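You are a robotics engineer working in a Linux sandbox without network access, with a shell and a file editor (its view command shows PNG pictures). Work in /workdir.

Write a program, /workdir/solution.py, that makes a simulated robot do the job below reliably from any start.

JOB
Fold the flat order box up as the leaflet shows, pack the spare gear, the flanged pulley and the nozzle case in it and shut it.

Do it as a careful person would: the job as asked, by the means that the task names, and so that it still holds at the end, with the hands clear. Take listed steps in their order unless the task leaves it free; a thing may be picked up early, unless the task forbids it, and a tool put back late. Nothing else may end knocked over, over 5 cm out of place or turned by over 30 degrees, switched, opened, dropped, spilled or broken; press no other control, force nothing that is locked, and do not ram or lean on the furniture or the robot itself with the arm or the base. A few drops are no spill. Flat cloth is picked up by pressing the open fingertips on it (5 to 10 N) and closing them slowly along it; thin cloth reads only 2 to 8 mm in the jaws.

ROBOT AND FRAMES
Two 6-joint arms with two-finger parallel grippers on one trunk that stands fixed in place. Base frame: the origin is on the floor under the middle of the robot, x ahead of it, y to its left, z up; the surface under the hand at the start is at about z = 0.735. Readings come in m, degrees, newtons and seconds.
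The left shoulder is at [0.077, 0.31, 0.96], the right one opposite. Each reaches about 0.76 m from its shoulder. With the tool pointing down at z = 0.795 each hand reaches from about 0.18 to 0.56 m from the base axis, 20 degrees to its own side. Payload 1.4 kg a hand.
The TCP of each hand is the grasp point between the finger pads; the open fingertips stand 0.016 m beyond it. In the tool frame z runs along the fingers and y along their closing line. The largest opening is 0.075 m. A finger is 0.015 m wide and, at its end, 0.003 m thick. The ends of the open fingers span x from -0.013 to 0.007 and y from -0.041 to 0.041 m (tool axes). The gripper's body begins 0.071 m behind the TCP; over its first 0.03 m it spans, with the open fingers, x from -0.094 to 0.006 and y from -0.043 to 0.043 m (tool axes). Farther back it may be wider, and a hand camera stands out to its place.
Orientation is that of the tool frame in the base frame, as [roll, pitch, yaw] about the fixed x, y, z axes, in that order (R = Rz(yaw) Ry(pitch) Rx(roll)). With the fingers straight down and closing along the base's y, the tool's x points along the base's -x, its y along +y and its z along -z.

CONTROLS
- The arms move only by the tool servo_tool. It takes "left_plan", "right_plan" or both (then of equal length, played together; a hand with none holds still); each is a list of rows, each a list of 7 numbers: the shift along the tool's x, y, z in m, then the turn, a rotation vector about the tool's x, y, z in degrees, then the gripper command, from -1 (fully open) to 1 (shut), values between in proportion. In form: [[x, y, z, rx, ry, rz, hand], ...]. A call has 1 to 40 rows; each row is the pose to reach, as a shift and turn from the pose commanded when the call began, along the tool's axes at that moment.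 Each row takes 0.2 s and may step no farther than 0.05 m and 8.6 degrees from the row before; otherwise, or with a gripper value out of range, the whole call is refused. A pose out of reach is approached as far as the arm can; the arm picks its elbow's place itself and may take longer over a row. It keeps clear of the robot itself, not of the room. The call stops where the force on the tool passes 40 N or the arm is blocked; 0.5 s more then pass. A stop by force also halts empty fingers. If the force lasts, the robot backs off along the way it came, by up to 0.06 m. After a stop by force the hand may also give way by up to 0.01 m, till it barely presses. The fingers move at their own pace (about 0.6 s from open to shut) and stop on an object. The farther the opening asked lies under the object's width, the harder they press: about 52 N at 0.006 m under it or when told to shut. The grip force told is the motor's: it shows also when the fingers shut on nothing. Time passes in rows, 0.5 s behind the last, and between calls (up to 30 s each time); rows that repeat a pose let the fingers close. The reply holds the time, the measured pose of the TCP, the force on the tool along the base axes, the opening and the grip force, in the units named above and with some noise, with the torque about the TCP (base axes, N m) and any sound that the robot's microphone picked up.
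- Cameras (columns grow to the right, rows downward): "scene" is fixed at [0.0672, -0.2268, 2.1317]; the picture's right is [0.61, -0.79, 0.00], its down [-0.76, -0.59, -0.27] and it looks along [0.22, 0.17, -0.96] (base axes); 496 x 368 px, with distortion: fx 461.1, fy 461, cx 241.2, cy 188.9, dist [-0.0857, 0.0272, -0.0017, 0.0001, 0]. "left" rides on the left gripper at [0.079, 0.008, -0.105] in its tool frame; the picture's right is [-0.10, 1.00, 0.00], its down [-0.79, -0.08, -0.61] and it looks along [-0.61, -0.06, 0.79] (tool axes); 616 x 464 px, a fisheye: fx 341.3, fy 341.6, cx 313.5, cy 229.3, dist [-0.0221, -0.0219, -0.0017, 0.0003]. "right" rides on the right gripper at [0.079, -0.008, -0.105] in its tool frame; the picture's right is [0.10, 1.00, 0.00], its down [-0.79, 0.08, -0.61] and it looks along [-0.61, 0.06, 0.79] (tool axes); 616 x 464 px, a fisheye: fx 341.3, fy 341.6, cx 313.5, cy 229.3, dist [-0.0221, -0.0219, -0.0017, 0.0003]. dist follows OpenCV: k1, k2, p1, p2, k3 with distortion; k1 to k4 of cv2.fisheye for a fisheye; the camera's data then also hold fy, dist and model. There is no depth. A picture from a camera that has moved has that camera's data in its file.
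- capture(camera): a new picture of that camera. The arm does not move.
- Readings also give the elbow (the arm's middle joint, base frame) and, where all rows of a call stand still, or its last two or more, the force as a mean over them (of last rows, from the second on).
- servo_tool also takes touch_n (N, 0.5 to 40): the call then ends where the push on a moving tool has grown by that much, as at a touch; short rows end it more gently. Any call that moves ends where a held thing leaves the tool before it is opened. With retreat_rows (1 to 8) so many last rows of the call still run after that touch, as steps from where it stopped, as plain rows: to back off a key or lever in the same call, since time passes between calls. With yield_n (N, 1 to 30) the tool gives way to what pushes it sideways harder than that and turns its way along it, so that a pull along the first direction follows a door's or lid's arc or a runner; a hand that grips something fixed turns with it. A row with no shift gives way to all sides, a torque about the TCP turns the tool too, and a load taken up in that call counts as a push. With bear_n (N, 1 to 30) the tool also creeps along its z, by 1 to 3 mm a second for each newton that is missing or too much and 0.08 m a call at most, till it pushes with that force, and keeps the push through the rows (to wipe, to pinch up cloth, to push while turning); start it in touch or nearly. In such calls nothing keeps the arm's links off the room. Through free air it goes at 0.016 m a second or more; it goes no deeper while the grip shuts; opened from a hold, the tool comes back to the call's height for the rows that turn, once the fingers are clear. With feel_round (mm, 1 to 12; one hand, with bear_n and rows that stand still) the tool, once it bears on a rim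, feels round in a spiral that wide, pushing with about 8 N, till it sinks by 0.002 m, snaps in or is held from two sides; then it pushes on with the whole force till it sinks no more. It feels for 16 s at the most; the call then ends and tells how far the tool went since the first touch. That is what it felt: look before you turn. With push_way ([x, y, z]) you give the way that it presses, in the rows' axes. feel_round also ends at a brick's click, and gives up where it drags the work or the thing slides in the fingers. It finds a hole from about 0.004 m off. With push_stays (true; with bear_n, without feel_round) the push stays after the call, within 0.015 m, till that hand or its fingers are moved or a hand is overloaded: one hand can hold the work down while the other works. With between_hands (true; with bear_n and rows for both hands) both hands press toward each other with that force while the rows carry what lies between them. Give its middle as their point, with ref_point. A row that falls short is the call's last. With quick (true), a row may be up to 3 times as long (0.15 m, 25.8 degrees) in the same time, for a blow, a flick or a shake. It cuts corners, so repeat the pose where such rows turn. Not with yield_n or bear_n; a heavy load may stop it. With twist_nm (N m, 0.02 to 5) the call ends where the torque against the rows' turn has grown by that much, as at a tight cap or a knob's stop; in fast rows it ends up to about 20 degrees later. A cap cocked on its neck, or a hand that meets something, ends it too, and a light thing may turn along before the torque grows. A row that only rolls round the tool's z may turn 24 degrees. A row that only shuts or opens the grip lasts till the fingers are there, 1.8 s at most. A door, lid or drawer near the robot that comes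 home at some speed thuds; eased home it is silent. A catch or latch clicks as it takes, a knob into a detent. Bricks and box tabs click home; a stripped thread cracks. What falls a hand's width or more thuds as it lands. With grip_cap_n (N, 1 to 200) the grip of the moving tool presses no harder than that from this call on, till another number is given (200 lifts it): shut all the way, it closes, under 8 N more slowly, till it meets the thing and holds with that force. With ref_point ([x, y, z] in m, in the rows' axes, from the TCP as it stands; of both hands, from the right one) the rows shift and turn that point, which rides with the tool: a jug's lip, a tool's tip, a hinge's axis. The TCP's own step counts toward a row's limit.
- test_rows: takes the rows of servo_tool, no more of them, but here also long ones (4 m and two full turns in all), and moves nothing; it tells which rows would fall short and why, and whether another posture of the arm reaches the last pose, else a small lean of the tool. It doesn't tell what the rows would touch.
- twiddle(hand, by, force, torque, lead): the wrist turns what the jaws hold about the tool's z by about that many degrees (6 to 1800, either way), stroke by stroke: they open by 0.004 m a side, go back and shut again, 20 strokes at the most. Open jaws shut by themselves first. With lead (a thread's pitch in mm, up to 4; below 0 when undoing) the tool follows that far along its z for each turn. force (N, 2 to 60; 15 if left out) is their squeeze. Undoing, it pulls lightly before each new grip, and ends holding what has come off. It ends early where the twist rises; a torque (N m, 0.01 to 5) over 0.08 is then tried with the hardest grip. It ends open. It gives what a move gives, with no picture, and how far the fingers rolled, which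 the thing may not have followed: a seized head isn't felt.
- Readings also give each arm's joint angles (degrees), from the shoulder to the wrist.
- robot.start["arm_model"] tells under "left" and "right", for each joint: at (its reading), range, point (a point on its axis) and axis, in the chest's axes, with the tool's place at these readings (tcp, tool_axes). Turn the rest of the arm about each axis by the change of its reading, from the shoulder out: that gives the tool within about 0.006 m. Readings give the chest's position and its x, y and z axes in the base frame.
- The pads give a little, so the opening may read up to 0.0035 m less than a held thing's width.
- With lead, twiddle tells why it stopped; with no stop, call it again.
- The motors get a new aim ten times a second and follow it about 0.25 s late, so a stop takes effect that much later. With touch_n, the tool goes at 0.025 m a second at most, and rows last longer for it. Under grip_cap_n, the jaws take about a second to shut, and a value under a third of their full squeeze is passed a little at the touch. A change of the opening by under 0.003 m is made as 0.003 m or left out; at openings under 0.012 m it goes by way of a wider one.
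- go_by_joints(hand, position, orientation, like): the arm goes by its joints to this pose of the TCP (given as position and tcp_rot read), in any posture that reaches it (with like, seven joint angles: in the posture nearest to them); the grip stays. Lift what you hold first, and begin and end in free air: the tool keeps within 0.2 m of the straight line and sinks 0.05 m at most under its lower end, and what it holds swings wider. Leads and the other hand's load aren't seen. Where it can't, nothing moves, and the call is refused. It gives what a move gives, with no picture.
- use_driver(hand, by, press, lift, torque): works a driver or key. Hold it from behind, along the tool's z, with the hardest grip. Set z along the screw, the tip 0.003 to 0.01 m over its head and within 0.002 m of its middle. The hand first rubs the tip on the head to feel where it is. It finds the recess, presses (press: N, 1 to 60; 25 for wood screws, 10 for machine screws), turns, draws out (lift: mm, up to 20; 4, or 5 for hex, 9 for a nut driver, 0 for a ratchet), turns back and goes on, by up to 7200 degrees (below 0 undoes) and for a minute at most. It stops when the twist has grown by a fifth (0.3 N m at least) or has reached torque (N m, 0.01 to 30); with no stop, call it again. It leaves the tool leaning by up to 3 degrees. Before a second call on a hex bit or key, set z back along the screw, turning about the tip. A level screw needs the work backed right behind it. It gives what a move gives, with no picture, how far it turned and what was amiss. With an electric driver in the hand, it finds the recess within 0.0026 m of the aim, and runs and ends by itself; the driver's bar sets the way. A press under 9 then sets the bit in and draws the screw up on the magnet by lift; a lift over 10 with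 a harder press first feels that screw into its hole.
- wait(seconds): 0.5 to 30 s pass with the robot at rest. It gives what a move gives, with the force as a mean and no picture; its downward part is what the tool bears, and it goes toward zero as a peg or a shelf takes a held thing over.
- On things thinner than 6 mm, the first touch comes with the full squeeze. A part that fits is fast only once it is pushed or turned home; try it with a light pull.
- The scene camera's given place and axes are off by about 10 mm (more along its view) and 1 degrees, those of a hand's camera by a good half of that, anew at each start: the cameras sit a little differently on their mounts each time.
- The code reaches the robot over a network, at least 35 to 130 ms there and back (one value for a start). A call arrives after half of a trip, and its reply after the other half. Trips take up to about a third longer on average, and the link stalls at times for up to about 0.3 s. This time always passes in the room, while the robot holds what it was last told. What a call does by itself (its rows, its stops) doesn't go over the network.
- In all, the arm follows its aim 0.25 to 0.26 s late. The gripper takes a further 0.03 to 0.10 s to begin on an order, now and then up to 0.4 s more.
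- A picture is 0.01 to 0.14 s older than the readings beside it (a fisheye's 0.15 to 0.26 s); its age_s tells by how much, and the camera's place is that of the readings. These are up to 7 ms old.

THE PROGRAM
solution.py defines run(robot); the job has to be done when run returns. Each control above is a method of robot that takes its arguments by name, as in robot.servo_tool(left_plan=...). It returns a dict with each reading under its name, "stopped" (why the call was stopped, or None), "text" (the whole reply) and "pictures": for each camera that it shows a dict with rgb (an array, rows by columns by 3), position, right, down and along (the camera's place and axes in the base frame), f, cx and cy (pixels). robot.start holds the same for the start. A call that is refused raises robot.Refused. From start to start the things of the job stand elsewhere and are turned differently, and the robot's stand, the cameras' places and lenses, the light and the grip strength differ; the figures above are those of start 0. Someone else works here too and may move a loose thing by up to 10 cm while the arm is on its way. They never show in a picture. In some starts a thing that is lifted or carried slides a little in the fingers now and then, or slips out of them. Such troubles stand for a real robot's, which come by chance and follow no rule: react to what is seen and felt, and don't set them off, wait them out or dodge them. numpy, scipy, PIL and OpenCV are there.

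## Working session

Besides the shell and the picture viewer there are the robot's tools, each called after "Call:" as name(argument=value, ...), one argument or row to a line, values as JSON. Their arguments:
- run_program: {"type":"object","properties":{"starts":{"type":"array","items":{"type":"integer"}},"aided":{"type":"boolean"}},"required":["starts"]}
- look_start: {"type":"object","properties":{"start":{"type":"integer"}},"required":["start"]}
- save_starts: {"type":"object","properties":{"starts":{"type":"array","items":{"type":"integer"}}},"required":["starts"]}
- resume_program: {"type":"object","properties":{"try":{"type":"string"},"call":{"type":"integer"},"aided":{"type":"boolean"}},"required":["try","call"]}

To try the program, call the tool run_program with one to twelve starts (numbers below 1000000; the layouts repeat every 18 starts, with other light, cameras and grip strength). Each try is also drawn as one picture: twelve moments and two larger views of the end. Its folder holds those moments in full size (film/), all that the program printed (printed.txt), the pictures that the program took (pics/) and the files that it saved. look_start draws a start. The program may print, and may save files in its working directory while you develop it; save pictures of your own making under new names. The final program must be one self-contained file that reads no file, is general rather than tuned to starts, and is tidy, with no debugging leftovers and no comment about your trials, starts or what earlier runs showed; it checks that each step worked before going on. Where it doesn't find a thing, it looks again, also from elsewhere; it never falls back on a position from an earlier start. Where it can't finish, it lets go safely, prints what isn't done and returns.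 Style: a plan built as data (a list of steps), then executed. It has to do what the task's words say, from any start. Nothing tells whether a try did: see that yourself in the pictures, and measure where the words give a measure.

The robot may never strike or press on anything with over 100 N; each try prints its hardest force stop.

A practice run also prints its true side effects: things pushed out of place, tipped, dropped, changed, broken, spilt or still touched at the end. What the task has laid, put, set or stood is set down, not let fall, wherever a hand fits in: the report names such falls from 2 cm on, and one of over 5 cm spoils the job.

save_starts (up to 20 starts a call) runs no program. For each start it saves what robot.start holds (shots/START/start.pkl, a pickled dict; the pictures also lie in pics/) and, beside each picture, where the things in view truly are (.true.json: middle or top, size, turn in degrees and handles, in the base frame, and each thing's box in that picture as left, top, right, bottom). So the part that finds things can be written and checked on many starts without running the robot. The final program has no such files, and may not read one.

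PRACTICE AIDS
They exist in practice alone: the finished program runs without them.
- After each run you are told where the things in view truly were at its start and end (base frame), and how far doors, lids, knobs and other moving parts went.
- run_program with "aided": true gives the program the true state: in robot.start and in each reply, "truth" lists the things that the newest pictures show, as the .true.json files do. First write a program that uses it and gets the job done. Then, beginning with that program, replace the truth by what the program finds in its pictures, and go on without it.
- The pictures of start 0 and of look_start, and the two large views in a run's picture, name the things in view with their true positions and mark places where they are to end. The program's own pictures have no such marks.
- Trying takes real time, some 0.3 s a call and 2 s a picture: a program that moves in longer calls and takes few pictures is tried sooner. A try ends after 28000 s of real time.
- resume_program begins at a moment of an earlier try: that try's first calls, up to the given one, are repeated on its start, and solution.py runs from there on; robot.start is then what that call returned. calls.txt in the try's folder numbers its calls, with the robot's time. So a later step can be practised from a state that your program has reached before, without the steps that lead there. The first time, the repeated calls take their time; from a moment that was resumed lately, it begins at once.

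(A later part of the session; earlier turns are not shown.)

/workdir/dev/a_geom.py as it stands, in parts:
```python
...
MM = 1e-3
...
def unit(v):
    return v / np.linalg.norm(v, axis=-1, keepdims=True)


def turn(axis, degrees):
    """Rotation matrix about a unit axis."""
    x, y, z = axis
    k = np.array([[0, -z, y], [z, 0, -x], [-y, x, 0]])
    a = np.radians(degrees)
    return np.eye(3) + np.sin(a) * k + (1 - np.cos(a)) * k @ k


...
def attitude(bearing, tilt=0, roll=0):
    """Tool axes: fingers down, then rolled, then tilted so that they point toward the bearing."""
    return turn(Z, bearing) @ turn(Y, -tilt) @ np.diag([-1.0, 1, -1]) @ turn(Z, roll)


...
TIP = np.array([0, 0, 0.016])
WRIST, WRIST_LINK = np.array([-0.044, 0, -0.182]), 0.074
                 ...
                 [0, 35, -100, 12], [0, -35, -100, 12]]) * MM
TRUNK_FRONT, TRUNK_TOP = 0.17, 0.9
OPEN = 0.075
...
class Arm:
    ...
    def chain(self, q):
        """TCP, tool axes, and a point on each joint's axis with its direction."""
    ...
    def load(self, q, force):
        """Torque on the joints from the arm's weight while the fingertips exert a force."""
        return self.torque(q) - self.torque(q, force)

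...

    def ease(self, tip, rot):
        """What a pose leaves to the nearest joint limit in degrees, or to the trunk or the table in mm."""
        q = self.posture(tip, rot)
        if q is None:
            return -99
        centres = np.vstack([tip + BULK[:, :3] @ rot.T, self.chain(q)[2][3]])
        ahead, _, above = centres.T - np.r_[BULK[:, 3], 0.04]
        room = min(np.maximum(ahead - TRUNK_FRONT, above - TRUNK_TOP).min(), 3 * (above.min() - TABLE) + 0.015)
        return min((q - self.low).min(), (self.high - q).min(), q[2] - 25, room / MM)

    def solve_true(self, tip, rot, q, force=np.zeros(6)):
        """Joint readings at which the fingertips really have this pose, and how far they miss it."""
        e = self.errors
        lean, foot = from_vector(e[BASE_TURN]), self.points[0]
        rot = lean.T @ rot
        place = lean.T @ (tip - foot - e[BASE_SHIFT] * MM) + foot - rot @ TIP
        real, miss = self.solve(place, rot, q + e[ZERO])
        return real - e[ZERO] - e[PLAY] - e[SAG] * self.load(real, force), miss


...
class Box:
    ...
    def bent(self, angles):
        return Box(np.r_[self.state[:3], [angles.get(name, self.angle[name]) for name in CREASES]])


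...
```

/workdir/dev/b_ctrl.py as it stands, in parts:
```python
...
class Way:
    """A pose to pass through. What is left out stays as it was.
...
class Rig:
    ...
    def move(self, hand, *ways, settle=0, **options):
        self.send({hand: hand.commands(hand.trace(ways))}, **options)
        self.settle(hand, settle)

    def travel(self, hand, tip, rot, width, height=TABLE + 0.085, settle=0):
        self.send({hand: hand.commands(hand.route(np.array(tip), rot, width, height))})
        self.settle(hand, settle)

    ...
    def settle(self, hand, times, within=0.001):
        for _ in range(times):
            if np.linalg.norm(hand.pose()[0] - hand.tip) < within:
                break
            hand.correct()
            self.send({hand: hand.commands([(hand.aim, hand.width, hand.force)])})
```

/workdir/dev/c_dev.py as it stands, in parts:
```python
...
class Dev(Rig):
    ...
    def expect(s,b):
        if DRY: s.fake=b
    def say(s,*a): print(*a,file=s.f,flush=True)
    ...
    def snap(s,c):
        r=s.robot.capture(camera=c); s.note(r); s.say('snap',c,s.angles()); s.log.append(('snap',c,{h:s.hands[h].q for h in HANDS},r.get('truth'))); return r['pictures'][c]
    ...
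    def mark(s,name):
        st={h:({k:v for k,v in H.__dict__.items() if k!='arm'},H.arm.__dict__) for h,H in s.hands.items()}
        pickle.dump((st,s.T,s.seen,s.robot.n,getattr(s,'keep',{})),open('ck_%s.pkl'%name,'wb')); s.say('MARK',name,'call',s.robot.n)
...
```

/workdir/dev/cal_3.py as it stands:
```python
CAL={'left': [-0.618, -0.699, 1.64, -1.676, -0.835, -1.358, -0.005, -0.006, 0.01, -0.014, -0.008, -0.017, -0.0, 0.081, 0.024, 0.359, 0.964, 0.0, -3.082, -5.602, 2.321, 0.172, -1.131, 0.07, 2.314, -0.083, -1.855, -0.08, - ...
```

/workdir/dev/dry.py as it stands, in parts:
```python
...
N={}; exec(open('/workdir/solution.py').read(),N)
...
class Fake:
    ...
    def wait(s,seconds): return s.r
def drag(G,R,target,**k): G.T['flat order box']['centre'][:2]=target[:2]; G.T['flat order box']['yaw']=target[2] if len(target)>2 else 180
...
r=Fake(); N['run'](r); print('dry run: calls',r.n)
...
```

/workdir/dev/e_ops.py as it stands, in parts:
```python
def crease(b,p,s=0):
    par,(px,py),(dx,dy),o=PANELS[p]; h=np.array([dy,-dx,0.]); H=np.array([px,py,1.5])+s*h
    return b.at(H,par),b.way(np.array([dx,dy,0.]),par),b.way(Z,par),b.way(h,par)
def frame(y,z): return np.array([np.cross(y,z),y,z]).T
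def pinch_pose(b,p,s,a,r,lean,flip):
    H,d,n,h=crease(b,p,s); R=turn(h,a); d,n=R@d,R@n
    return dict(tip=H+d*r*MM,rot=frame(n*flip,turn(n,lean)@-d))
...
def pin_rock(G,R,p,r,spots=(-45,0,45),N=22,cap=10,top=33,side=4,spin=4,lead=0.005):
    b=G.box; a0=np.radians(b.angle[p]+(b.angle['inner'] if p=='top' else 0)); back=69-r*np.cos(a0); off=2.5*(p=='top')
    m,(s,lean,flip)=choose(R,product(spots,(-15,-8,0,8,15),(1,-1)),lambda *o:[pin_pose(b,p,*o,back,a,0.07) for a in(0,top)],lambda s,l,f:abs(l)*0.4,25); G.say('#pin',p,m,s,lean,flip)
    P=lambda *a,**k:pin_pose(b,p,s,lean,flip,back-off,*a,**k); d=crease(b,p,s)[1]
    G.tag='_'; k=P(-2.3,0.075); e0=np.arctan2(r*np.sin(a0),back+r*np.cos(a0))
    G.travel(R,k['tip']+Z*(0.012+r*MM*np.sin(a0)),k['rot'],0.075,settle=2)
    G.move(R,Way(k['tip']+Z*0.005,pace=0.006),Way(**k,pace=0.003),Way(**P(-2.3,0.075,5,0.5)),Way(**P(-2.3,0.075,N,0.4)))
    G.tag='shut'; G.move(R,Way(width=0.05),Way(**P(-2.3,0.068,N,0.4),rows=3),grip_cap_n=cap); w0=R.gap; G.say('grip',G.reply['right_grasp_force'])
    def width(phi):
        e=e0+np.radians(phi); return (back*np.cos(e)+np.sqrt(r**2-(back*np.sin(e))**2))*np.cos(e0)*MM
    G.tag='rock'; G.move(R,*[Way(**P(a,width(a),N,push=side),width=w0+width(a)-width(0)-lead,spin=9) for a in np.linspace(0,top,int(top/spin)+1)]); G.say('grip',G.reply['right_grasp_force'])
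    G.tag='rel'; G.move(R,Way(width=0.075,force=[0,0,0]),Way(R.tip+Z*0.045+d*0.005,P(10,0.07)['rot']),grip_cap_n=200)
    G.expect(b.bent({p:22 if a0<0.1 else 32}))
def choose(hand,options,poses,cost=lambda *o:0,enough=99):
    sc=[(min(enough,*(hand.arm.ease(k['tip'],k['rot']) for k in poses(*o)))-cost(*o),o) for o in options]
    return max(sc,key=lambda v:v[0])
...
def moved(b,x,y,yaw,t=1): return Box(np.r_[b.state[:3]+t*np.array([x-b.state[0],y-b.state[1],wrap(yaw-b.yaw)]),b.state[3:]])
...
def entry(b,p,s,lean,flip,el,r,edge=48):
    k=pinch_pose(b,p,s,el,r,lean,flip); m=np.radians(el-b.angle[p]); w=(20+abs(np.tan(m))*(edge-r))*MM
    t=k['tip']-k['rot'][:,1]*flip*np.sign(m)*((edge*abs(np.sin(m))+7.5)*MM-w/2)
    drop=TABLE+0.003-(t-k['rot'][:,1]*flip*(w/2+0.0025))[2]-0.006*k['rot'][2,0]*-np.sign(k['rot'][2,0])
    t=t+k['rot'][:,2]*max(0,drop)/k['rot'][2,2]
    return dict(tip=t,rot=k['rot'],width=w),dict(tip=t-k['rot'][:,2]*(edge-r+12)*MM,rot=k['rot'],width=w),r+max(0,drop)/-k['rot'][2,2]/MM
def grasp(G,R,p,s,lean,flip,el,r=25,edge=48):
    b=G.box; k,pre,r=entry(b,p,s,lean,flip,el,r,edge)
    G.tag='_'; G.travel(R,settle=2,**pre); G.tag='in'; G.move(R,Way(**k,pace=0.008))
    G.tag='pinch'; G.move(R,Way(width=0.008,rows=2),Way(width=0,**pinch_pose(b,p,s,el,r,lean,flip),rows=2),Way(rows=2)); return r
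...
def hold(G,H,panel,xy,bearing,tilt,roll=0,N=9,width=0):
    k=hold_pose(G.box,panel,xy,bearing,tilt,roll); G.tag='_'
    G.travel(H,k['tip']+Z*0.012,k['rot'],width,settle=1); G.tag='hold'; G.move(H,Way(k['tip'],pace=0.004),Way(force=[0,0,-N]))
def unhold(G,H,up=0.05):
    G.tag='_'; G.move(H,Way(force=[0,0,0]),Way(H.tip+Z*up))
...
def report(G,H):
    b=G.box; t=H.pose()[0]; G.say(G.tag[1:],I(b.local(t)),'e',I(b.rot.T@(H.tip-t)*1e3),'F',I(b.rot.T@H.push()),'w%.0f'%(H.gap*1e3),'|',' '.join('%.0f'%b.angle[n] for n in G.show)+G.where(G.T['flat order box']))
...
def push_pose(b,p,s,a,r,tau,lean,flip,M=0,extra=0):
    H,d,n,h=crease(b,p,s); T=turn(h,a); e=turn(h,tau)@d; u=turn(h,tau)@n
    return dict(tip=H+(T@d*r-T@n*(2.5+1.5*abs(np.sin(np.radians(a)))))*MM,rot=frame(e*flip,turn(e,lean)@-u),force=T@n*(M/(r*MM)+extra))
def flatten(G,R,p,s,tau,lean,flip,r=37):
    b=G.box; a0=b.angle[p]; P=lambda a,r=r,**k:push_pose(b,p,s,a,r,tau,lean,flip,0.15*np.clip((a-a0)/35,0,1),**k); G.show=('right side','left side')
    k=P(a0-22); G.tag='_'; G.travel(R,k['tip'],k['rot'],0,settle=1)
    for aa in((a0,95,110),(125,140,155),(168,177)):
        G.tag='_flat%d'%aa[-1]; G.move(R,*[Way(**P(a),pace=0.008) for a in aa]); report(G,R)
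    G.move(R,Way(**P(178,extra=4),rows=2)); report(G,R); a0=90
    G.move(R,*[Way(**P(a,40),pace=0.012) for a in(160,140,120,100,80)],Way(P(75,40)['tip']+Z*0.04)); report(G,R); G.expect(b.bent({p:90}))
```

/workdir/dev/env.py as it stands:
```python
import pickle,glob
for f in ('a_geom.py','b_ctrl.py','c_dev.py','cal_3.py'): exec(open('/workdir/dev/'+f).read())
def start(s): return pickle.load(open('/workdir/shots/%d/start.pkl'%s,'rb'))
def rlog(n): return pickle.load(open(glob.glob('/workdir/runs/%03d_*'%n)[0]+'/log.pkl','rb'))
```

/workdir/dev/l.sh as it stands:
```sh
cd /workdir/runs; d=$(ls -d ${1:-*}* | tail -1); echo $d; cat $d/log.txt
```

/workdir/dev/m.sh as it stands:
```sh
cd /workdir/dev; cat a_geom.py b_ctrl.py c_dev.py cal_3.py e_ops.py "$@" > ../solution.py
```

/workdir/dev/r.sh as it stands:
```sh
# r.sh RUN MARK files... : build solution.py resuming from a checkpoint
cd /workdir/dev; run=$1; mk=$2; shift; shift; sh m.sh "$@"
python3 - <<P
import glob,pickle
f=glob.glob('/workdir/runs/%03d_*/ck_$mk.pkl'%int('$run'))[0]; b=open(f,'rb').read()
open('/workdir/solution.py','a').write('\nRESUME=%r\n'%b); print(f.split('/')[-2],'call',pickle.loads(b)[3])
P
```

```bash
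cd /workdir; cat > dev/p9.py <<'E'
def prog(G,L,R):
    G.wait(0.5); hold(G,L,'floor',(5,-105),95,48,-90,N=14)
    flatten(G,R,'right side',0,0,0,1); G.wait(1); flatten(G,R,'left side',0,0,0,1); G.wait(1); G.mark('fl'); unhold(G,L); G.snap('right')
E
sh dev/r.sh 33 e0 p9.py; python3 dev/dry.py | tail -3; cat dev/p10.py | head -30
```

```text
033_start3 call 55
dry run: calls 18
def rows_for(H,poses):
    p,A=H.command; return [np.r_[A.T@(t-R@TIP-p),to_vector(A.T@R),g].tolist() for t,R,g in poses]
def prog(G,L,R):
    rng=np.random.default_rng(1); out=[]
    for H in(L,R): H.arm.errors=ERROR_MEAN*0
    n=0
    while n<70:
        t=np.array([0.45,rng.uniform(-0.4,0.05),rng.uniform(0.74,0.86)]); rot=attitude(rng.uniform(-70,70),rng.uniform(10,70),rng.choice([-90,0,90]))
        P=[(t-X*0.012*k,rot,-1) for k in range(26)]; P=[p for p in P if (lambda q:q is not None and (q>R.arm.low+3).all() and (q<R.arm.high-3).all())(R.arm.posture(*p[:2]))]
        if len(P)<15: continue
        n+=1
        try: r=G.robot.test_rows(right_plan=rows_for(R,P)); out.append(('body',P,r['text'] if isinstance(r,dict) else r))
        except G.robot.Refused as e: out.append(('body',P,'REF '+str(e)))
    n=0
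    while n<110:
        c=np.array([rng.uniform(0.34,0.44),rng.uniform(-0.15,0.0),0.76]); u=turn(Z,rng.uniform(50,130))@X
        rl=attitude(heading(-u)+rng.uniform(-50,50),rng.uniform(0,45),rng.choice([-90,0,90,180])); rr=attitude(heading(u)+rng.uniform(-50,50),rng.uniform(0,45),rng.choice([-90,0,90,180])); gl,gr=rng.choice([-1,1],2)
        PL=[(c+u*d,rl,gl) for d in np.arange(0.16,0.0,-0.005)]; PR=[(c-u*d,rr,gr) for d in np.arange(0.16,0.0,-0.005)]
        if min(min(H.arm.ease(*P[k][:2]) for k in(0,15,31)) for H,P in((L,PL),(R,PR)))<4: continue
        n+=1
        try: r=G.robot.test_rows(left_plan=rows_for(L,PL),right_plan=rows_for(R,PR)); out.append(('arms',PL,PR,r['text'] if isinstance(r,dict) else r))
        except G.robot.Refused as e: out.append(('arms',PL,PR,'REF '+str(e)))
    pickle.dump(out,open('probe.pkl','wb')); G.say(out[0][-1]); G.say(out[1][-1]); G.say(out[-1][-1]); G.say(out[-2][-1])
```

Call:
resume_program(
  try="033_start3",
  call=55,
  aided=true,
)

```text
start 3: the program ran to its end; ended at 197 s after 21 calls; force stops 0; side effects: none; picture: runs/046_start3/film.png
truly, at the start (base frame, m): flat order box middle [0.489, -0.182, 0.736], turned 177.0 degrees; spare gear middle [0.403, 0.12, 0.754], turned -78.0 degrees; flat order box inside top [0.489, -0.184, 0.738], turned 177.0 degrees; flanged pulley middle [0.484, 0.138, 0.754], turned -78.0 degrees; nozzle case middle [0.565, 0.156, 0.754], turned -74.0 degrees; flat order box right side middle [0.373, -0.176, 0.736], turned to 0.0 degrees (shut 90.0, open 0.0); flat order box right front ear middle [0.379, -0.074, 0.736], turned to -0.0 degrees (shut 90.0, open 0.0); flat order box right back ear middle [0.368, -0.276, 0.736], turned to 0.0 degrees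 (shut 90.0, open 0.0); flat order box front wall middle [0.494, -0.082, 0.736], turned to -0.0 degrees (shut 90.0, open 0.0); flat order box wall top middle [0.496, -0.054, 0.736], turned to -0.0 degrees (shut 90.0, open 0.0); flat order box inner wall middle [0.497, -0.028, 0.736], turned to 0.0 degrees (shut 90.0, open 0.0); flat order box back wall middle [0.483, -0.283, 0.736], turned to -0.0 degrees (shut 90.0, open 0.0); flat order box right lid wing middle [0.373, -0.376, 0.736], turned to 0.0 degrees (shut 90.0, open 0.0); flat order box lid middle [0.478, -0.378, 0.736], turned to 0.0 degrees (shut 90.0, open 0.0); flat order box left side middle [0.604, -0.189, 0.736], turned to 0.0 degrees (shut 90.0, open 0.0); flat order box left front ear middle [0.61, -0.087, 0.736], turned to -0.0 degrees (shut 90.0, open 0.0)
truly, at the end (base frame, m): flat order box middle [0.402, -0.154, 0.737], turned -165.0 degrees; spare gear middle [0.403, 0.12, 0.754], turned -78.0 degrees; flat order box inside top [0.403, -0.156, 0.738], turned -165.0 degrees; flanged pulley middle [0.484, 0.138, 0.754], turned -78.0 degrees; nozzle case middle [0.565, 0.156, 0.754], turned -74.0 degrees; flat order box wall top middle [0.37, -0.03, 0.737], turned to 0.4 degrees (shut 90.0, open 0.0); flat order box front wall middle [0.377, -0.056, 0.737], turned to -0.0 degrees (shut 90.0, open 0.0); flat order box left side middle [0.495, -0.129, 0.76], turned to 79.3 degrees (shut 90.0, open 0.0); flat order box inner wall middle [0.363, -0.004, 0.737], turned to -0.0 degrees (shut 90.0, open 0.0); flat order box right front ear middle [0.28, -0.08, 0.76], turned to -10.5 degrees (shut 90.0, open 0.0); flat order box left front ear middle [0.47, -0.03, 0.76], turned to -2.6 degrees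 (shut 90.0, open 0.0); flat order box left back ear middle [0.522, -0.226, 0.76], turned to -2.8 degrees (shut 90.0, open 0.0); flat order box right side middle [0.311, -0.178, 0.761], turned to 84.5 degrees (shut 90.0, open 0.0); flat order box back wall middle [0.428, -0.251, 0.737], turned to -0.0 degrees (shut 90.0, open 0.0); order board middle [0.479, 0.137, 0.74], turned -78.0 degrees; flat order box left lid wing middle [0.555, -0.32, 0.737], turned to 0.1 degrees (shut 90.0, open 0.0)
truly, parts that move: flat order box right side turns from 90 (shut) to 0 (open) degrees: 0 at the start, 0 to 148.5 on the way, 84.5 at the end; flat order box right front ear turns from 90 (shut) to 0 (open) degrees: -0 at the start, -26.2 to -0 on the way, -10.5 at the end; flat order box right back ear turns from 90 (shut) to 0 (open) degrees: 0 at the start, -26.4 to 0 on the way, -10.6 at the end; flat order box front wall turns from 90 (shut) to 0 (open) degrees: -0 at the start, -0.1 to 0.6 on the way, -0 at the end; flat order box wall top turns from 90 (shut) to 0 (open) degrees: -0 at the start, -0 to 0.4 on the way, 0.4 at the end; flat order box inner wall turns from 90 (shut) to 0 (open) degrees: 0 at the start, 0 to 0 on the way, -0 at the end; flat order box back wall turns from 90 (shut) to 0 (open) degrees: -0 at the start, -0.1 to 0.1 on the way, -0 at the end; flat order box right lid wing turns from 90 (shut) to 0 (open) degrees: 0 at the start, 0 to 0 on the way, 0 at the end
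```

```bash
cd /workdir; sh dev/l.sh | cut -c1-170
```

```text
046_start3
wait rs=78 rfe=-7 rbe=-7 ls=76 lfe=-2 lbe=-2 @402,-153,736 195 t0
hold l 7,-104,8 e -2,-2,-3 F -0.4,0.7,-15.0 w0 rs=78 rfe=-7 rbe=-7 ls=76 lfe=-2 @402,-154,736 195 t0
flat110 74,-1,38 e 9,1,0 F -2,0,-1 w0 | 124 76 @402,-154,737 195 t0
flat155 62,-2,28 e -2,2,-8 F -3,1,-12 w0 | 143 76 @403,-154,736 195 t0
flat177 59,-3,25 e -4,2,-19 F -4,2,-22 w0 | 146 76
flat177 58,-3,24 e -2,3,-19 F -4,2,-26 w0 | 148 76
flat177 108,0,79 e -1,-1,0 F 0,0,2 w0 | 85 76
wait rs=84 rfe=-10 rbe=-11 ls=76 lfe=-2
flat110 -74,1,32 e -10,-1,6 F 3,0,1 w0 | 84 129 @402,-154,737 195 t0
flat155 -67,1,28 e 7,0,-8 F 1,0,-5 w0 | 84 138 @402,-154,736 195 t0
flat177 -74,0,20 e 18,0,-14 F 0,-1,-9 w0 | 84 139
flat177 -77,0,18 e 21,1,-12 F 1,-1,-12 w0 | 84 139
flat177 -103,0,75 e -4,0,4 F 0,1,4 w0 | 84 79
wait rs=84 rfe=-10 ls=79 lfe=-3 lbe=-3
MARK fl call 74
snap right rs=84 rfe=-10 ls=79 lfe=-3 lbe=-3 @402,-154,737 195 t0
```

```bash
cd /workdir; cat > dev/p9.py <<'E'
def press(G,R,p,N,t,r=42):
    b=G.box; a0=b.angle[p]; P=lambda a,r=r,**k:push_pose(b,p,0,a,r,0,0,1,0.14*np.clip((a-a0)/60,0,1),**k); G.show=('right side','left side','left front ear')
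    k=P(a0-22); G.tag='_'; G.travel(R,k['tip'],k['rot'],0,settle=1)
    G.tag='_press'; G.move(R,*[Way(**P(a),pace=0.008) for a in(a0,95,110,125,138)]); report(G,R)
    G.move(R,Way(force=[0,0,-N],rows=2)); report(G,R)
    if t: G.wait(t); report(G,R)
    G.move(R,*[Way(**P(a),pace=0.012) for a in(130,115,100,80)],Way(P(75)['tip']+Z*0.04)); report(G,R); G.wait(10)
def prog(G,L,R):
    G.wait(10); press(G,R,'left side',5,30); press(G,R,'left side',12,0); press(G,R,'left side',22,0);  press(G,R,'left side',22,20); G.mark('fl')
E
sh dev/r.sh 46 fl p9.py
```

```text
046_start3 call 74
```

Call:
resume_program(
  try="046_start3",
  call=74,
  aided=true,
)

```text
start 3: the program ran to its end; ended at 336 s after 27 calls; force stops 0; side effects: order box front is still touched; picture: runs/047_start3/film.png
truly, at the start (base frame, m): flat order box middle [0.489, -0.182, 0.736], turned 177.0 degrees; spare gear middle [0.403, 0.12, 0.754], turned -78.0 degrees; flat order box inside top [0.489, -0.184, 0.738], turned 177.0 degrees; flanged pulley middle [0.484, 0.138, 0.754], turned -78.0 degrees; nozzle case middle [0.565, 0.156, 0.754], turned -74.0 degrees; flat order box right side middle [0.373, -0.176, 0.736], turned to 0.0 degrees (shut 90.0, open 0.0); flat order box right front ear middle [0.379, -0.074, 0.736], turned to -0.0 degrees (shut 90.0, open 0.0); flat order box right back ear middle [0.368, -0.276, 0.736], turned to 0.0 degrees (shut 90.0, open 0.0); flat order box front wall middle [0.494, -0.082, 0.736], turned to -0.0 degrees (shut 90.0, open 0.0); flat order box wall top middle [0.496, -0.054, 0.736], turned to -0.0 degrees (shut 90.0, open 0.0); flat order box inner wall middle [0.497, -0.028, 0.736], turned to 0.0 degrees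 (shut 90.0, open 0.0); flat order box back wall middle [0.483, -0.283, 0.736], turned to -0.0 degrees (shut 90.0, open 0.0); flat order box right lid wing middle [0.373, -0.376, 0.736], turned to 0.0 degrees (shut 90.0, open 0.0); flat order box lid middle [0.478, -0.378, 0.736], turned to 0.0 degrees (shut 90.0, open 0.0); flat order box left side middle [0.604, -0.189, 0.736], turned to 0.0 degrees (shut 90.0, open 0.0); flat order box left front ear middle [0.61, -0.087, 0.736], turned to -0.0 degrees (shut 90.0, open 0.0)
truly, at the end (base frame, m): flat order box middle [0.402, -0.154, 0.736], turned -165.0 degrees; spare gear middle [0.403, 0.12, 0.754], turned -78.0 degrees; flat order box inside top [0.403, -0.156, 0.738], turned -165.0 degrees; flanged pulley middle [0.484, 0.138, 0.754], turned -78.0 degrees; nozzle case middle [0.565, 0.156, 0.754], turned -74.0 degrees; flat order box wall top middle [0.37, -0.03, 0.736], turned to 0.5 degrees (shut 90.0, open 0.0); flat order box front wall middle [0.377, -0.057, 0.736], turned to -0.1 degrees (shut 90.0, open 0.0); flat order box inner wall middle [0.363, -0.004, 0.737], turned to -0.0 degrees (shut 90.0, open 0.0); flat order box left side middle [0.488, -0.132, 0.761], turned to 96.6 degrees (shut 90.0, open 0.0); flat order box right front ear middle [0.281, -0.081, 0.76], turned to -10.3 degrees (shut 90.0, open 0.0); flat order box left front ear middle [0.483, -0.035, 0.763], turned to -42.6 degrees (shut 90.0, open 0.0); flat order box left back ear middle [0.529, -0.217, 0.762], turned to -42.9 degrees (shut 90.0, open 0.0); flat order box right side middle [0.311, -0.178, 0.761], turned to 84.4 degrees (shut 90.0, open 0.0); flat order box back wall middle [0.428, -0.252, 0.737], turned to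 0.0 degrees (shut 90.0, open 0.0); order board middle [0.479, 0.137, 0.74], turned -78.0 degrees; flat order box left lid wing middle [0.554, -0.321, 0.737], turned to 0.1 degrees (shut 90.0, open 0.0)
truly, parts that move: flat order box right side turns from 90 (shut) to 0 (open) degrees: 0 at the start, 0 to 148.5 on the way, 84.4 at the end; flat order box right front ear turns from 90 (shut) to 0 (open) degrees: -0 at the start, -26.2 to -0 on the way, -10.3 at the end; flat order box right back ear turns from 90 (shut) to 0 (open) degrees: 0 at the start, -26.4 to 0 on the way, -10.5 at the end; flat order box front wall turns from 90 (shut) to 0 (open) degrees: -0 at the start, -0.1 to 0.6 on the way, -0.1 at the end; flat order box wall top turns from 90 (shut) to 0 (open) degrees: -0 at the start, -0 to 0.5 on the way, 0.5 at the end; flat order box inner wall turns from 90 (shut) to 0 (open) degrees: 0 at the start, 0 to 0 on the way, -0 at the end; flat order box back wall turns from 90 (shut) to 0 (open) degrees: -0 at the start, -0.1 to 0.1 on the way, 0 at the end; flat order box right lid wing turns from 90 (shut) to 0 (open) degrees: 0 at the start, 0 to 0 on the way, 0 at the end
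```

```bash
cd /workdir; sh dev/l.sh | cut -c1-170
```

```text
047_start3
wait rs=84 rfe=-10 ls=79 lfe=-3 lbe=-3 @402,-154,736 195 t0
press -66,-1,31 e 3,1,1 F 3,0,-1 w0 | 84 136 -3
press -66,0,31 e 4,0,1 F 1,0,-4 w0 | 84 136 -3
wait rs=84 rfe=-10 rbe=-11 ls=136 lfe=-3 lbe=-3
press -66,0,31 e 4,0,1 F 1,0,-4 w0 | 84 136 -3
press -102,0,76 e -4,0,5 F 0,0,3 w0 | 84 79 -3
wait rs=84 rfe=-10 ls=79 lfe=-3 lbe=-3
press -66,-1,30 e 4,1,2 F 2,0,-2 w0 | 84 136 -3
press -68,0,28 e 5,0,4 F 1,0,-11 w0 | 84 139 -6
press -103,-1,75 e -3,1,6 F 0,0,2 w0 | 84 80 -2
wait rs=84 rfe=-10 ls=80 lfe=-2 lbe=-2
press -67,-1,31 e 4,1,2 F 3,0,-2 w0 | 84 136 -2
press -69,-1,27 e 6,1,5 F 1,0,-21 w0 | 84 142 -10
press -103,-1,76 e -3,1,5 F 0,1,4 w0 | 84 82 -3
wait rs=84 rfe=-10 ls=82 lfe=-3 lbe=-3
press -66,-2,31 e 3,2,1 F 2,0,-2 w0 | 84 136 -3
press -68,-1,27 e 5,1,5 F 1,0,-21 w0 | 84 143 -11
wait rs=84 rfe=-10 rbe=-10 ls=162 lfe=-76 lbe=-76
press -62,0,17 e 0,0,15 F 1,1,-18 w0 | 84 162 -76
press -105,-1,77 e -2,1,4 F 0,0,1 w0 | 84 97 -43
wait rs=84 rfe=-10 ls=97 lfe=-43 lbe=-43
MARK fl call 101
```

```bash
cd /workdir; cat >> dev/e_ops.py <<'E'
def push_pose(b,p,s,a,r,tau,lean,flip,M=0,press=0,edge=48,off=0):
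    H,d,n,h=crease(b,p,s); T=turn(h,a); e=turn(h,tau)@d; u=turn(h,tau)@n; face=a>=90+tau
    tip=H+(T@d*r-T@n*(2.5+1.5*abs(np.sin(np.radians(a)))))*MM if face else H+(T@d*edge-T@n*1.5+e*(3.5+off)-u*(edge-r))*MM
    w=turn(h,max(a+90,min(150,a+125)))@d; F=w*M/(MM*(r if face else edge)*(w@T@n))
    return dict(tip=tip,rot=frame(e*flip,turn(e,lean)@-u),force=F+press*(turn(h,258)@d))
def push_over(G,R,p,r=42,N=22):
    b=G.box; a0=b.angle[p]; G.show=('right side','left side','right front ear','left front ear')
    m,(s,tau,lean,flip)=choose(R,product((-20,0,20),(-10,0,10),(-15,0,15),(1,-1)),lambda s,*o:[push_pose(b,p,s,a,r,*o,off=8) for a in(a0,90,145)],lambda s,t,l,f:abs(t+10)*0.2+abs(l)*0.1+abs(s)*0.05,20); G.say('#push',m,s,tau,lean,flip)
    P=lambda a,r=r,**k:push_pose(b,p,s,a,r,tau*np.clip((110-a)/40,0,1),lean,flip,0.14*np.clip((a-a0)/(15+a0*0.6),0,1),**k)
    k=P(a0,39,off=8); G.tag='_'; G.travel(R,k['tip'],k['rot'],0,settle=1)
    for aa in((a0,a0+12,a0+24),np.linspace(a0+36,100,4),(112,125,138)):
        G.tag='_push%d'%aa[-1]; G.move(R,*[Way(**P(a,39 if a<80 else r),pace=0.008) for a in aa]); report(G,R)
    G.move(R,Way(**P(147,press=N-3),rows=2)); report(G,R)
    G.move(R,*[Way(**dict(P(a),force=[0,0,0]),pace=0.012) for a in(135,118,100,80)],Way(P(75)['tip']+Z*0.04)); report(G,R); G.expect(b.bent({p:85}))
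def fetch(G,R,p,end,spots=(-50,0,50),top=85):
    b=G.box; e=moved(b,*end); a=b.angle[p]; top=max(a,top)
    m,(s,l,f,el)=choose(R,product(spots,(-30,-15,0,15,30),(1,-1),(a+10,a+22)),lambda s,l,f,el:list(entry(b,p,s,l,f,el,26)[:2])+[pinch_pose(e,p,s,top,26,l,f)],lambda s,l,f,el:abs(l)*0.1+(el-a)*0.2+abs(s)*0.02,20)
    G.say('#fetch',m,s,l,f,el); r=grasp(G,R,p,s,l,f,el,26); G.tag='carry'; P=lambda t,a,F=1:Way(**pinch_pose(moved(b,*end,t),p,s,a,r,l,f),force=[0,0,-F],spin=4)
    G.move(R,*[P(t,el+(top-el)*t) for t in np.linspace(0,1,6)],P(1,top,0)); G.settle(R,2)
    G.move(R,P(1,top*0.5+5,0),Way(width=0.025,rows=3)); G.tag='_'; G.move(R,Way(R.tip-R.rot[:,2]*0.04)); G.wait(0.5); G.expect(e.bent({p:40}))
E
cat > dev/p9.py <<'E'
def prog(G,L,R):
    G.snap('scene')
    for k in range(2): pin_rock(G,R,'right side',48); G.wait(0.5)
    fetch(G,R,'right side',(400,-156,195)); G.mark('a')
    pin_rock(G,R,'left side',48); G.wait(0.5); G.mark('b')
    G.travel(R,[0.36,-0.25,0.83],attitude(0),0)
    hold(G,L,'floor',(5,-105),95,48,-90,N=15); G.mark('c')
    push_over(G,R,'right side'); push_over(G,R,'left side'); G.wait(0.5); G.mark('d')
E
sh dev/m.sh p9.py; python3 dev/dry.py | tail -8; cat dev/dry.py | head -30; grep -n "fold_ear\|hold(" dev/p[5-8].py | head
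```

```text
dry run: calls 24
#pin right side 8.605755220740605 -45 0 -1
#pin right side 7.82263118846636 -45 0 -1
#fetch 15.6 0 0 -1 54.0
TROUBLE the right hand cannot reach [ 0.3 -0.2  0.8] [ 59.   1. 176. -31. 116. -49.]
import sys,pickle,json,os,numpy as np
os.makedirs('/tmp/dry',exist_ok=True); os.chdir('/tmp/dry')
N={}; exec(open('/workdir/solution.py').read(),N)
from scipy.spatial.transform import Rotation
S=int(sys.argv[1]) if len(sys.argv)>1 else 3
class Fake:
    class Refused(Exception): pass
    def __init__(s):
        s.start=pickle.load(open('/workdir/shots/%d/start.pkl'%S,'rb')); s.start['truth']=s.truth=json.load(open('/workdir/shots/%d/pics/000_right.true.json'%S))['things']
        s.r=dict(s.start); s.r['text']='time'; s.arm={h:N['Arm'](s.start,h) for h in N['HANDS']}; s.n=0; s.bad=0
        if N['RESUME']:
            st=pickle.loads(N['RESUME'])[0]; s.r.pop('truth'); s.start=s.r
            for h in st: p,R=st[h][0]['command']; s.r[h+'_position']=p; s.r[h+'_tcp_rot']=Rotation.from_matrix(R).as_euler('xyz',degrees=True); s.r[h+'_joint angles']=np.insert(st[h][0]['sent'],2,0)
    def servo_tool(s,**k):
        s.r=dict(s.r); s.n+=1
        for h in N['HANDS']:
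            pl=k.get(h+'_plan')
            if not pl: continue
            p,R=N['read_pose'](s.r,h); q=np.array(s.r[h+'_joint angles'])[N['JOINTS']]
            for row in pl:
                row=np.array(row); p2=p+R@row[:3]; R2=R@N['from_vector'](row[3:6]); q,m=s.arm[h].solve(p2,R2,q)
                if m>1e-3 or (q<s.arm[h].low).any() or (q>s.arm[h].high).any(): s.bad+=1; s.bad<4 and print('command out of reach',h,p2*1e3,q)
            s.r[h+'_position']=p2; s.r[h+'_tcp_rot']=Rotation.from_matrix(R2).as_euler('xyz',degrees=True); s.r[h+'_joint angles']=np.insert(q,2,0); s.r[h+'_gripper_width']=(1-row[6])/2*0.075
        return s.r
    def capture(s,camera): return dict(s.r,pictures=s.start['pictures'])
    def wait(s,seconds): return s.r
def drag(G,R,target,**k): G.T['flat order box']['centre'][:2]=target[:2]; G.T['flat order box']['yaw']=target[2] if len(target)>2 else 180
N['drag']=drag; N['DRY']=True
r=Fake(); N['run'](r); print('dry run: calls',r.n)
print(''.join(l for l in open('log.txt') if 'TROUBLE' in l or l.startswith('#')),end='')
```

```bash
cd /workdir; python3 - <<'E'
s=open('dev/e_ops.py').read()
s=s.replace("G.move(R,P(1,top*0.5+5,0),Way(width=0.025,rows=3)); G.tag='_'; G.move(R,Way(R.tip-R.rot[:,2]*0.04)); G.wait(0.5)","G.move(R,Way(width=0.06,rows=4),Way(R.tip+Z*0.04)); G.wait(0.5)")
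open('dev/e_ops.py','w').write(s)
E
sed -i "s/G.snap('scene')/G.snap('scene'); drag(G,R,(0.45,-0.18))/" dev/p9.py; sh dev/m.sh p9.py; python3 dev/dry.py | tail -8
```

```text
dry run: calls 48
#pin right side 15.379308418163504 -45 0 -1
#pin right side 14.724952759173433 -45 0 -1
#fetch 12.6 0 -30 -1 54.0
#pin left side 25.0 -45 0 -1
#push 19.5904533588901 0 -10 0 -1
#push 18.0 0 0 0 1
```

Call:
run_program(
  starts=[3],
  aided=true,
)

```text
start 3: the program ran to its end; ended at 99 s after 37 calls; force stops 0; side effects: order box is still touched; picture: runs/048_start3/film.png
truly, at the start (base frame, m): flat order box middle [0.489, -0.182, 0.736], turned 177.0 degrees; spare gear middle [0.403, 0.12, 0.754], turned -78.0 degrees; flat order box inside top [0.489, -0.184, 0.738], turned 177.0 degrees; flanged pulley middle [0.484, 0.138, 0.754], turned -78.0 degrees; nozzle case middle [0.565, 0.156, 0.754], turned -74.0 degrees; flat order box right side middle [0.373, -0.176, 0.736], turned to 0.0 degrees (shut 90.0, open 0.0); flat order box right front ear middle [0.379, -0.074, 0.736], turned to -0.0 degrees (shut 90.0, open 0.0); flat order box right back ear middle [0.368, -0.276, 0.736], turned to 0.0 degrees (shut 90.0, open 0.0); flat order box front wall middle [0.494, -0.082, 0.736], turned to -0.0 degrees (shut 90.0, open 0.0); flat order box wall top middle [0.496, -0.054, 0.736], turned to -0.0 degrees (shut 90.0, open 0.0); flat order box inner wall middle [0.497, -0.028, 0.736], turned to 0.0 degrees (shut 90.0, open 0.0); flat order box back wall middle [0.483, -0.283, 0.736], turned to -0.0 degrees (shut 90.0, open 0.0); flat order box right lid wing middle [0.373, -0.376, 0.736], turned to 0.0 degrees (shut 90.0, open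 0.0); flat order box lid middle [0.478, -0.378, 0.736], turned to 0.0 degrees (shut 90.0, open 0.0); flat order box left side middle [0.604, -0.189, 0.736], turned to 0.0 degrees (shut 90.0, open 0.0); flat order box left front ear middle [0.61, -0.087, 0.736], turned to -0.0 degrees (shut 90.0, open 0.0)
truly, at the end (base frame, m): flat order box middle [0.423, -0.152, 0.736], turned -167.0 degrees; spare gear middle [0.403, 0.12, 0.754], turned -78.0 degrees; flat order box inside top [0.424, -0.154, 0.738], turned -167.0 degrees; flanged pulley middle [0.484, 0.138, 0.754], turned -78.0 degrees; nozzle case middle [0.565, 0.156, 0.754], turned -74.0 degrees; flat order box left side middle [0.535, -0.127, 0.745], turned to 20.5 degrees (shut 90.0, open 0.0); flat order box left front ear middle [0.512, -0.027, 0.745], turned to 0.3 degrees (shut 90.0, open 0.0); flat order box left back ear middle [0.557, -0.225, 0.745], turned to 0.3 degrees (shut 90.0, open 0.0); flat order box front wall middle [0.401, -0.054, 0.737], turned to 0.0 degrees (shut 90.0, open 0.0); flat order box back wall middle [0.446, -0.251, 0.736], turned to 0.0 degrees (shut 90.0, open 0.0); flat order box wall top middle [0.395, -0.027, 0.737], turned to -0.0 degrees (shut 90.0, open 0.0); flat order box inner wall middle [0.389, -0.001, 0.737], turned to -0.0 degrees (shut 90.0, open 0.0); flat order box right side middle [0.317, -0.177, 0.753], turned to 43.0 degrees (shut 90.0, open 0.0); flat order box left lid wing middle [0.57, -0.323, 0.737], turned to 0.2 degrees (shut 90.0, open 0.0); flat order box lid middle [0.467, -0.344, 0.737], turned to -0.0 degrees (shut 90.0, open 0.0); flat order box right front ear middle [0.294, -0.077, 0.753], turned to -0.0 degrees (shut 90.0, open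 0.0)
truly, parts that move: flat order box right side turns from 90 (shut) to 0 (open) degrees: 0 at the start, 0 to 82.2 on the way, 43 at the end; flat order box right front ear turns from 90 (shut) to 0 (open) degrees: -0 at the start, -0 to -0 on the way, -0 at the end; flat order box right back ear turns from 90 (shut) to 0 (open) degrees: 0 at the start, 0 to 0.3 on the way, 0.3 at the end; flat order box front wall turns from 90 (shut) to 0 (open) degrees: -0 at the start, -0 to 0.4 on the way, 0 at the end; flat order box wall top turns from 90 (shut) to 0 (open) degrees: -0 at the start, -0 to -0 on the way, -0 at the end; flat order box inner wall turns from 90 (shut) to 0 (open) degrees: 0 at the start, 0 to 0 on the way, -0 at the end; flat order box back wall turns from 90 (shut) to 0 (open) degrees: -0 at the start, -0.1 to 0.2 on the way, 0 at the end; flat order box right lid wing turns from 90 (shut) to 0 (open) degrees: 0 at the start, 0 to 0.1 on the way, 0.1 at the end
```

```bash
cd /workdir; sh dev/l.sh | grep -v "^shut\|^grip\|^rock\|^rel" | cut -c1-170
```

```text
048_start3
snap scene  @489,-182,736 177 t0
#pin right side 15.310233335195221 -45 0 -1
wait rs=21
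#pin right side 15.264951787446563 -45 0 -1
wait rs=36
#fetch 14.1 0 -15 -1 58.3
in r 114,0,18 e 0,0,0 F -0.7,0.6,-1.7 w29 rs=36
pinch r 105,1,25 e 1,-2,-2 F -0.0,-0.1,-1.4 w3 rs=57 @450,-180,737 179 t0
carry r 96,2,29 e 3,-2,-2 F 0.5,-0.2,-1.3 w3 rs=82 @406,-157,737 194 t0
carry r 97,0,28 e 1,-1,-1 F 0.7,-0.1,-2.3 w3 rs=82 @405,-157,737 194 t0
carry r 96,0,28 e 1,-1,-1 F 0.9,-0.5,-1.9 w3 rs=82 @404,-156,737 195 t0
carry r 120,0,66 e -3,1,2 F 0.4,-0.8,2.7 w60 rs=43 @423,-153,737 193 t0
wait rs=43
MARK a call 29
#pin left side 25.0 0 0 1
   !! ['stopped in row 10 (right hand): the arm was blocked (hand on something outside); the commanded pose is now the measured one']
TROUBLE a move was stopped: stopped in row 10 (right hand): the arm was blocked (hand on something outside); the commanded pose is now the measured one
snap scene rs=43 ls=20
```

```bash
cd /workdir; sh dev/l.sh | grep "^shut\|^grip\|^rock\|^rel\|^#" | cut -c1-170; tail -5 runs/048_start3/calls.txt | cut -c1-200; python3 - <<'E'
import pickle,numpy as np
np.set_printoptions(precision=1,suppress=True,linewidth=200)
L=pickle.load(open('/workdir/runs/048_start3/log.pkl','rb'))
for l in L:
    if l[0] in('rock','shut'): print(l[0],l[2],l[3]-l[4])
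E
```

```text
#pin right side 15.310233335195221 -45 0 -1
shut r 102,45,4 e -1,0,-2 F -0.2,0.1,-23.0 w67 rs=1 @451,-180,736 178 t0
grip 11.2
rock r 99,45,24 e -4,0,-3 F -4.3,-0.0,-22.2 w60 rs=51
grip 6.0
rel r 99,46,65 e 0,-1,1 F 0.0,-0.4,-1.7 w75 rs=21
#pin right side 15.264951787446563 -45 0 -1
shut r 100,45,3 e -2,0,-2 F -0.4,-0.3,-24.3 w66 rs=23 @448,-180,736 178 t0
grip 11.5
rock r 92,45,21 e -3,0,-2 F -4.2,-0.1,-22.0 w52 rs=77
grip 3.0
rel r 94,45,64 e 1,0,0 F -0.0,-0.2,-1.2 w75 rs=36 @449,-180,736 178 t0
#fetch 14.1 0 -15 -1 58.3
#pin left side 25.0 0 0 1
shut r -107,-1,4 e 6,1,-2 F -0.3,0.2,-22.9 w68 rs=43 ls=1 @426,-152,736 193 t0
grip 11.2
rock r -97,-1,21 e 0,0,0 F 0.0,0.0,0.0 w59 rs=43 ls=20 @423,-152,736 193 t0
33 85.8 s servo_tool
34 88.8 s servo_tool
35 95.4 s servo_tool
36 98.5 s servo_tool
37 98.5 s capture
shut [  6.5  25.  135.1  17.5  89.6 103.2] [-0.2  5.2  2.6  3.1  5.8 -0.3]
rock [ 3.8 52.1 89.7 68.5 85.7 99.8] [ -0.4   4.7   0.6 -18.2   5.5   3.4]
shut [  6.5  25.1 135.   17.5  89.6 103.2] [-0.   5.3  2.5  2.7  5.7 -0.1]
rock [ 3.8 52.7 88.9 68.7 85.8 99.7] [ -0.4   4.7   0.5 -18.2   5.4   3.3]
shut [14.6 64.3 60.1 57.1 89.  96.4] [-0.1  7.   4.3 -0.9  6.4  0.4]
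rock [ 15.4  37.7 118.6 -12.2  89.6  97. ] [0. 0. 0. 0. 0. 0.]
```

```bash
cd /workdir; python3 - <<'E'
s=open('dev/e_ops.py').read()
s=s.replace("Way(**P(a,width(a),N,push=side)","Way(**P(a,width(a),N-7*max(0,a/top*1.5-0.5),push=side)")
s+='''
def fetch(G,R,p,end,spots=(-55,0,55)):
    b=G.box; e=moved(b,*end); a=b.angle[p]; top=a+14
    m,(s,l,f,el)=choose(R,product(spots,(-45,-30,-15,0,15,30,45),(1,-1),(a+10,a+22)),lambda s,l,f,el:list(entry(b,p,s,l,f,el,26)[:2])+[pinch_pose(e,p,s,top,r,l,f) for r in(26,40)],lambda s,l,f,el:abs(l)*0.1+(el-a)*0.2+abs(s)*0.02,20)
    G.say('#fetch',m,s,l,f,el); r=grasp(G,R,p,s,l,f,el,26); G.tag='carry'; P=lambda t,a,F=1:Way(**pinch_pose(moved(b,*end,t),p,s,a,r,l,f),force=[0,0,-F],spin=4)
    G.move(R,*[P(t,el+(top-el)*t) for t in np.linspace(0,1,6)],P(1,top,0),settle=2)
    G.move(R,Way(R.tip-R.rot[:,1]*f*0.004,width=0.025,rows=4)); G.move(R,Way(R.tip+unit(Z-2*R.rot[:,2])*0.02),Way(R.tip+unit(Z-2*R.rot[:,2])*0.02+Z*0.04)); G.wait(0.5); G.expect(e)
'''
open('dev/e_ops.py','w').write(s)
E
sh dev/m.sh p9.py; python3 dev/dry.py | tail -8
```

```text
dry run: calls 48
#pin right side 15.379308418163504 -45 0 -1
#pin right side 14.724952759173433 -45 0 -1
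#fetch -6.1585550410345675 -55 30 1 54.0
#pin left side 25.0 -45 0 -1
#push 18.464319825322946 0 -10 -15 -1
#push 18.0 0 0 0 1
```

```bash
cd /workdir; python3 - <<'E'
s=open('dev/e_ops.py').read()
s=s[:s.rindex('def fetch')]+'''
def fetch(G,R,p,end,spots=(-50,0,50),top=80):
    b=G.box; e=moved(b,*end); a=b.angle[p]; top=max(a,top)
    m,(s,l,f,el)=choose(R,product(spots,(-30,-15,0,15,30),(1,-1),(a+10,a+22)),lambda s,l,f,el:list(entry(b,p,s,l,f,el,26)[:2])+[pinch_pose(e,p,s,top,26,l,f)],lambda s,l,f,el:abs(l)*0.1+(el-a)*0.2+abs(s)*0.02,20)
    G.say('#fetch',m,s,l,f,el); r=grasp(G,R,p,s,l,f,el,26); G.tag='carry'; P=lambda t,a,F=1:Way(**pinch_pose(moved(b,*end,t),p,s,a,r,l,f),force=[0,0,-F],spin=4)
    G.move(R,*[P(t,el+(top-el)*t) for t in np.linspace(0,1,6)],P(1,top,0),settle=2); G.expect(e.bent({p:43}))
def let_go(G,R): G.move(R,Way(width=0.06,rows=4),Way(R.tip+Z*0.04)); G.wait(0.5)
'''
open('dev/e_ops.py','w').write(s)
s=open('dev/dry.py').read()
s=s.replace("class Fake:","T={}; exec(open('/workdir/dev/tools.py').read(),T)\nclass Fake:")
s=s.replace("                row=np.array(row); p2","                o='left' if h=='right' else 'right'; ap=T['apart'](*sum(([q,0.04] if x==h else [np.array(s.r[o+'_joint angles'])[N['JOINTS']],s.r[o+'_gripper_width']] for x in('left','right')),[])); near=min(near,ap)\n                row=np.array(row); p2")
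s=s.replace("s.n+=1\n","s.n+=1; near=99\n").replace("        return s.r\n    def capture","        if near<24: print('call',s.n,'apart %d'%near)\n        return s.r\n    def capture")
open('dev/dry.py','w').write(s)
E
cat > dev/p9.py <<'E'
def prog(G,L,R):
    G.snap('scene'); drag(G,R,(0.45,-0.18))
    for k in range(2): pin_rock(G,R,'right side',48); G.wait(0.5)
    fetch(G,R,'right side',(400,-156,195))
    hold(G,L,'floor',(5,-105),95,48,-90,N=15); let_go(G,R); G.mark('a')
    pin_rock(G,R,'left side',48,spots=(0,-25,25)); G.wait(0.5); G.mark('b')
    push_over(G,R,'left side'); push_over(G,R,'right side');  G.wait(0.5); G.mark('d')
E
sh dev/m.sh p9.py; python3 dev/dry.py | tail -18
```

```text
call 23 apart -35
call 24 apart -5
call 25 apart -8
dry run: calls 48
#pin right side 15.379308418163504 -45 0 -1
#pin right side 14.724952759173433 -45 0 -1
#fetch 12.6 0 -30 -1 54.0
#pin left side 25.0 0 0 1
#push 18.0 0 0 0 1
#push 20.0 0 -10 0 -1
```

```bash
cd /workdir; python3 - <<'E'
s=open('dev/a_geom.py').read()
s=s.replace("    def solve_true(",'''    def hull(self, q):
        """Balls (centre, radius) that cover the arm and its hand."""
        tcp, rot, points, _ = self.chain(q)
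        tip = tcp + rot @ TIP
        line = [points[1], points[2], points[3], tip + rot @ WRIST]
        balls = [np.r_[a + (b - a) * part, 0.04] for a, b in zip(line, line[1:]) for part in np.arange(6) / 6]
        balls.append(np.r_[line[3] + 1.4 * (points[4] - line[3]), 0.036])
        return np.vstack([balls, np.c_[tip + HAND[:, :3] @ rot.T, HAND[:, 3]]])

    def solve_true(''')
s=s.replace("TRUNK_FRONT, TRUNK_TOP","HAND = np.array([(x, y, -100, 24) for x in (-74, -42, -10) for y in (-26, 0, 26)]\n                + [(-44, 0, z, 36) for z in (-110, -146, -182)] + [(78, 0, -128, 26), (40, 0, -130, 20)]\n                + [(-1, 0, -5, 12), (-8, 0, -25, 19), (-12, 0, -55, 28), (-36, 0, -62, 28)]) * MM\nTRUNK_FRONT, TRUNK_TOP",1)
s=s.replace('''    def ease(self, tip, rot):
        """What a pose leaves to the nearest joint limit in degrees, or to the trunk or the table in mm."""''','''    def ease(self, tip, rot, others=None):
        """What a pose leaves to the nearest joint limit in degrees, or to the trunk, the table or other balls in mm."""''')
s=s.replace("        return min((q - self.low).min(), (self.high","        if others is not None:\n            own = self.hull(q)[:, None]\n            room = min(room, (np.linalg.norm((own - others)[..., :3], axis=2) - (own + others)[..., 3]).min() - 0.012)\n        return min((q - self.low).min(), (self.high")
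open('dev/a_geom.py','w').write(s)
s=open('dev/e_ops.py').read()
s=s.replace("def choose(hand,options,poses,cost=lambda *o:0,enough=99):\n    sc=[(min(enough,*(hand.arm.ease(k['tip'],k['rot'])","def choose(hand,options,poses,cost=lambda *o:0,enough=99,others=None):\n    sc=[(min(enough,*(hand.arm.ease(k['tip'],k['rot'],k.get('others',others))")
i=s.rindex('def fetch'); s=s[:i]+s[i:].replace("top=80):","top=80,others=None):").replace("[pinch_pose(e,p,s,top,26,l,f)]","[dict(pinch_pose(e,p,s,top,26,l,f),others=others)]")
open('dev/e_ops.py','w').write(s)
E
sed -i "s/fetch(G,R,'right side',(400,-156,195))/k=hold_pose(moved(G.box,400,-156,195),'floor',(5,-105),95,48,-90); fetch(G,R,'right side',(400,-156,195),others=L.arm.hull(L.arm.posture(**k)))/" dev/p9.py
sh dev/m.sh p9.py; python3 dev/dry.py | tail -18
```

```text
call 23 apart 21
dry run: calls 48
#pin right side 15.379308418163504 -45 0 -1
#pin right side 14.724952759173433 -45 0 -1
#fetch 11.6 -50 -30 -1 54.0
#pin left side 25.0 0 0 1
#push 18.0 0 0 0 1
#push 20.0 0 -10 0 -1
```

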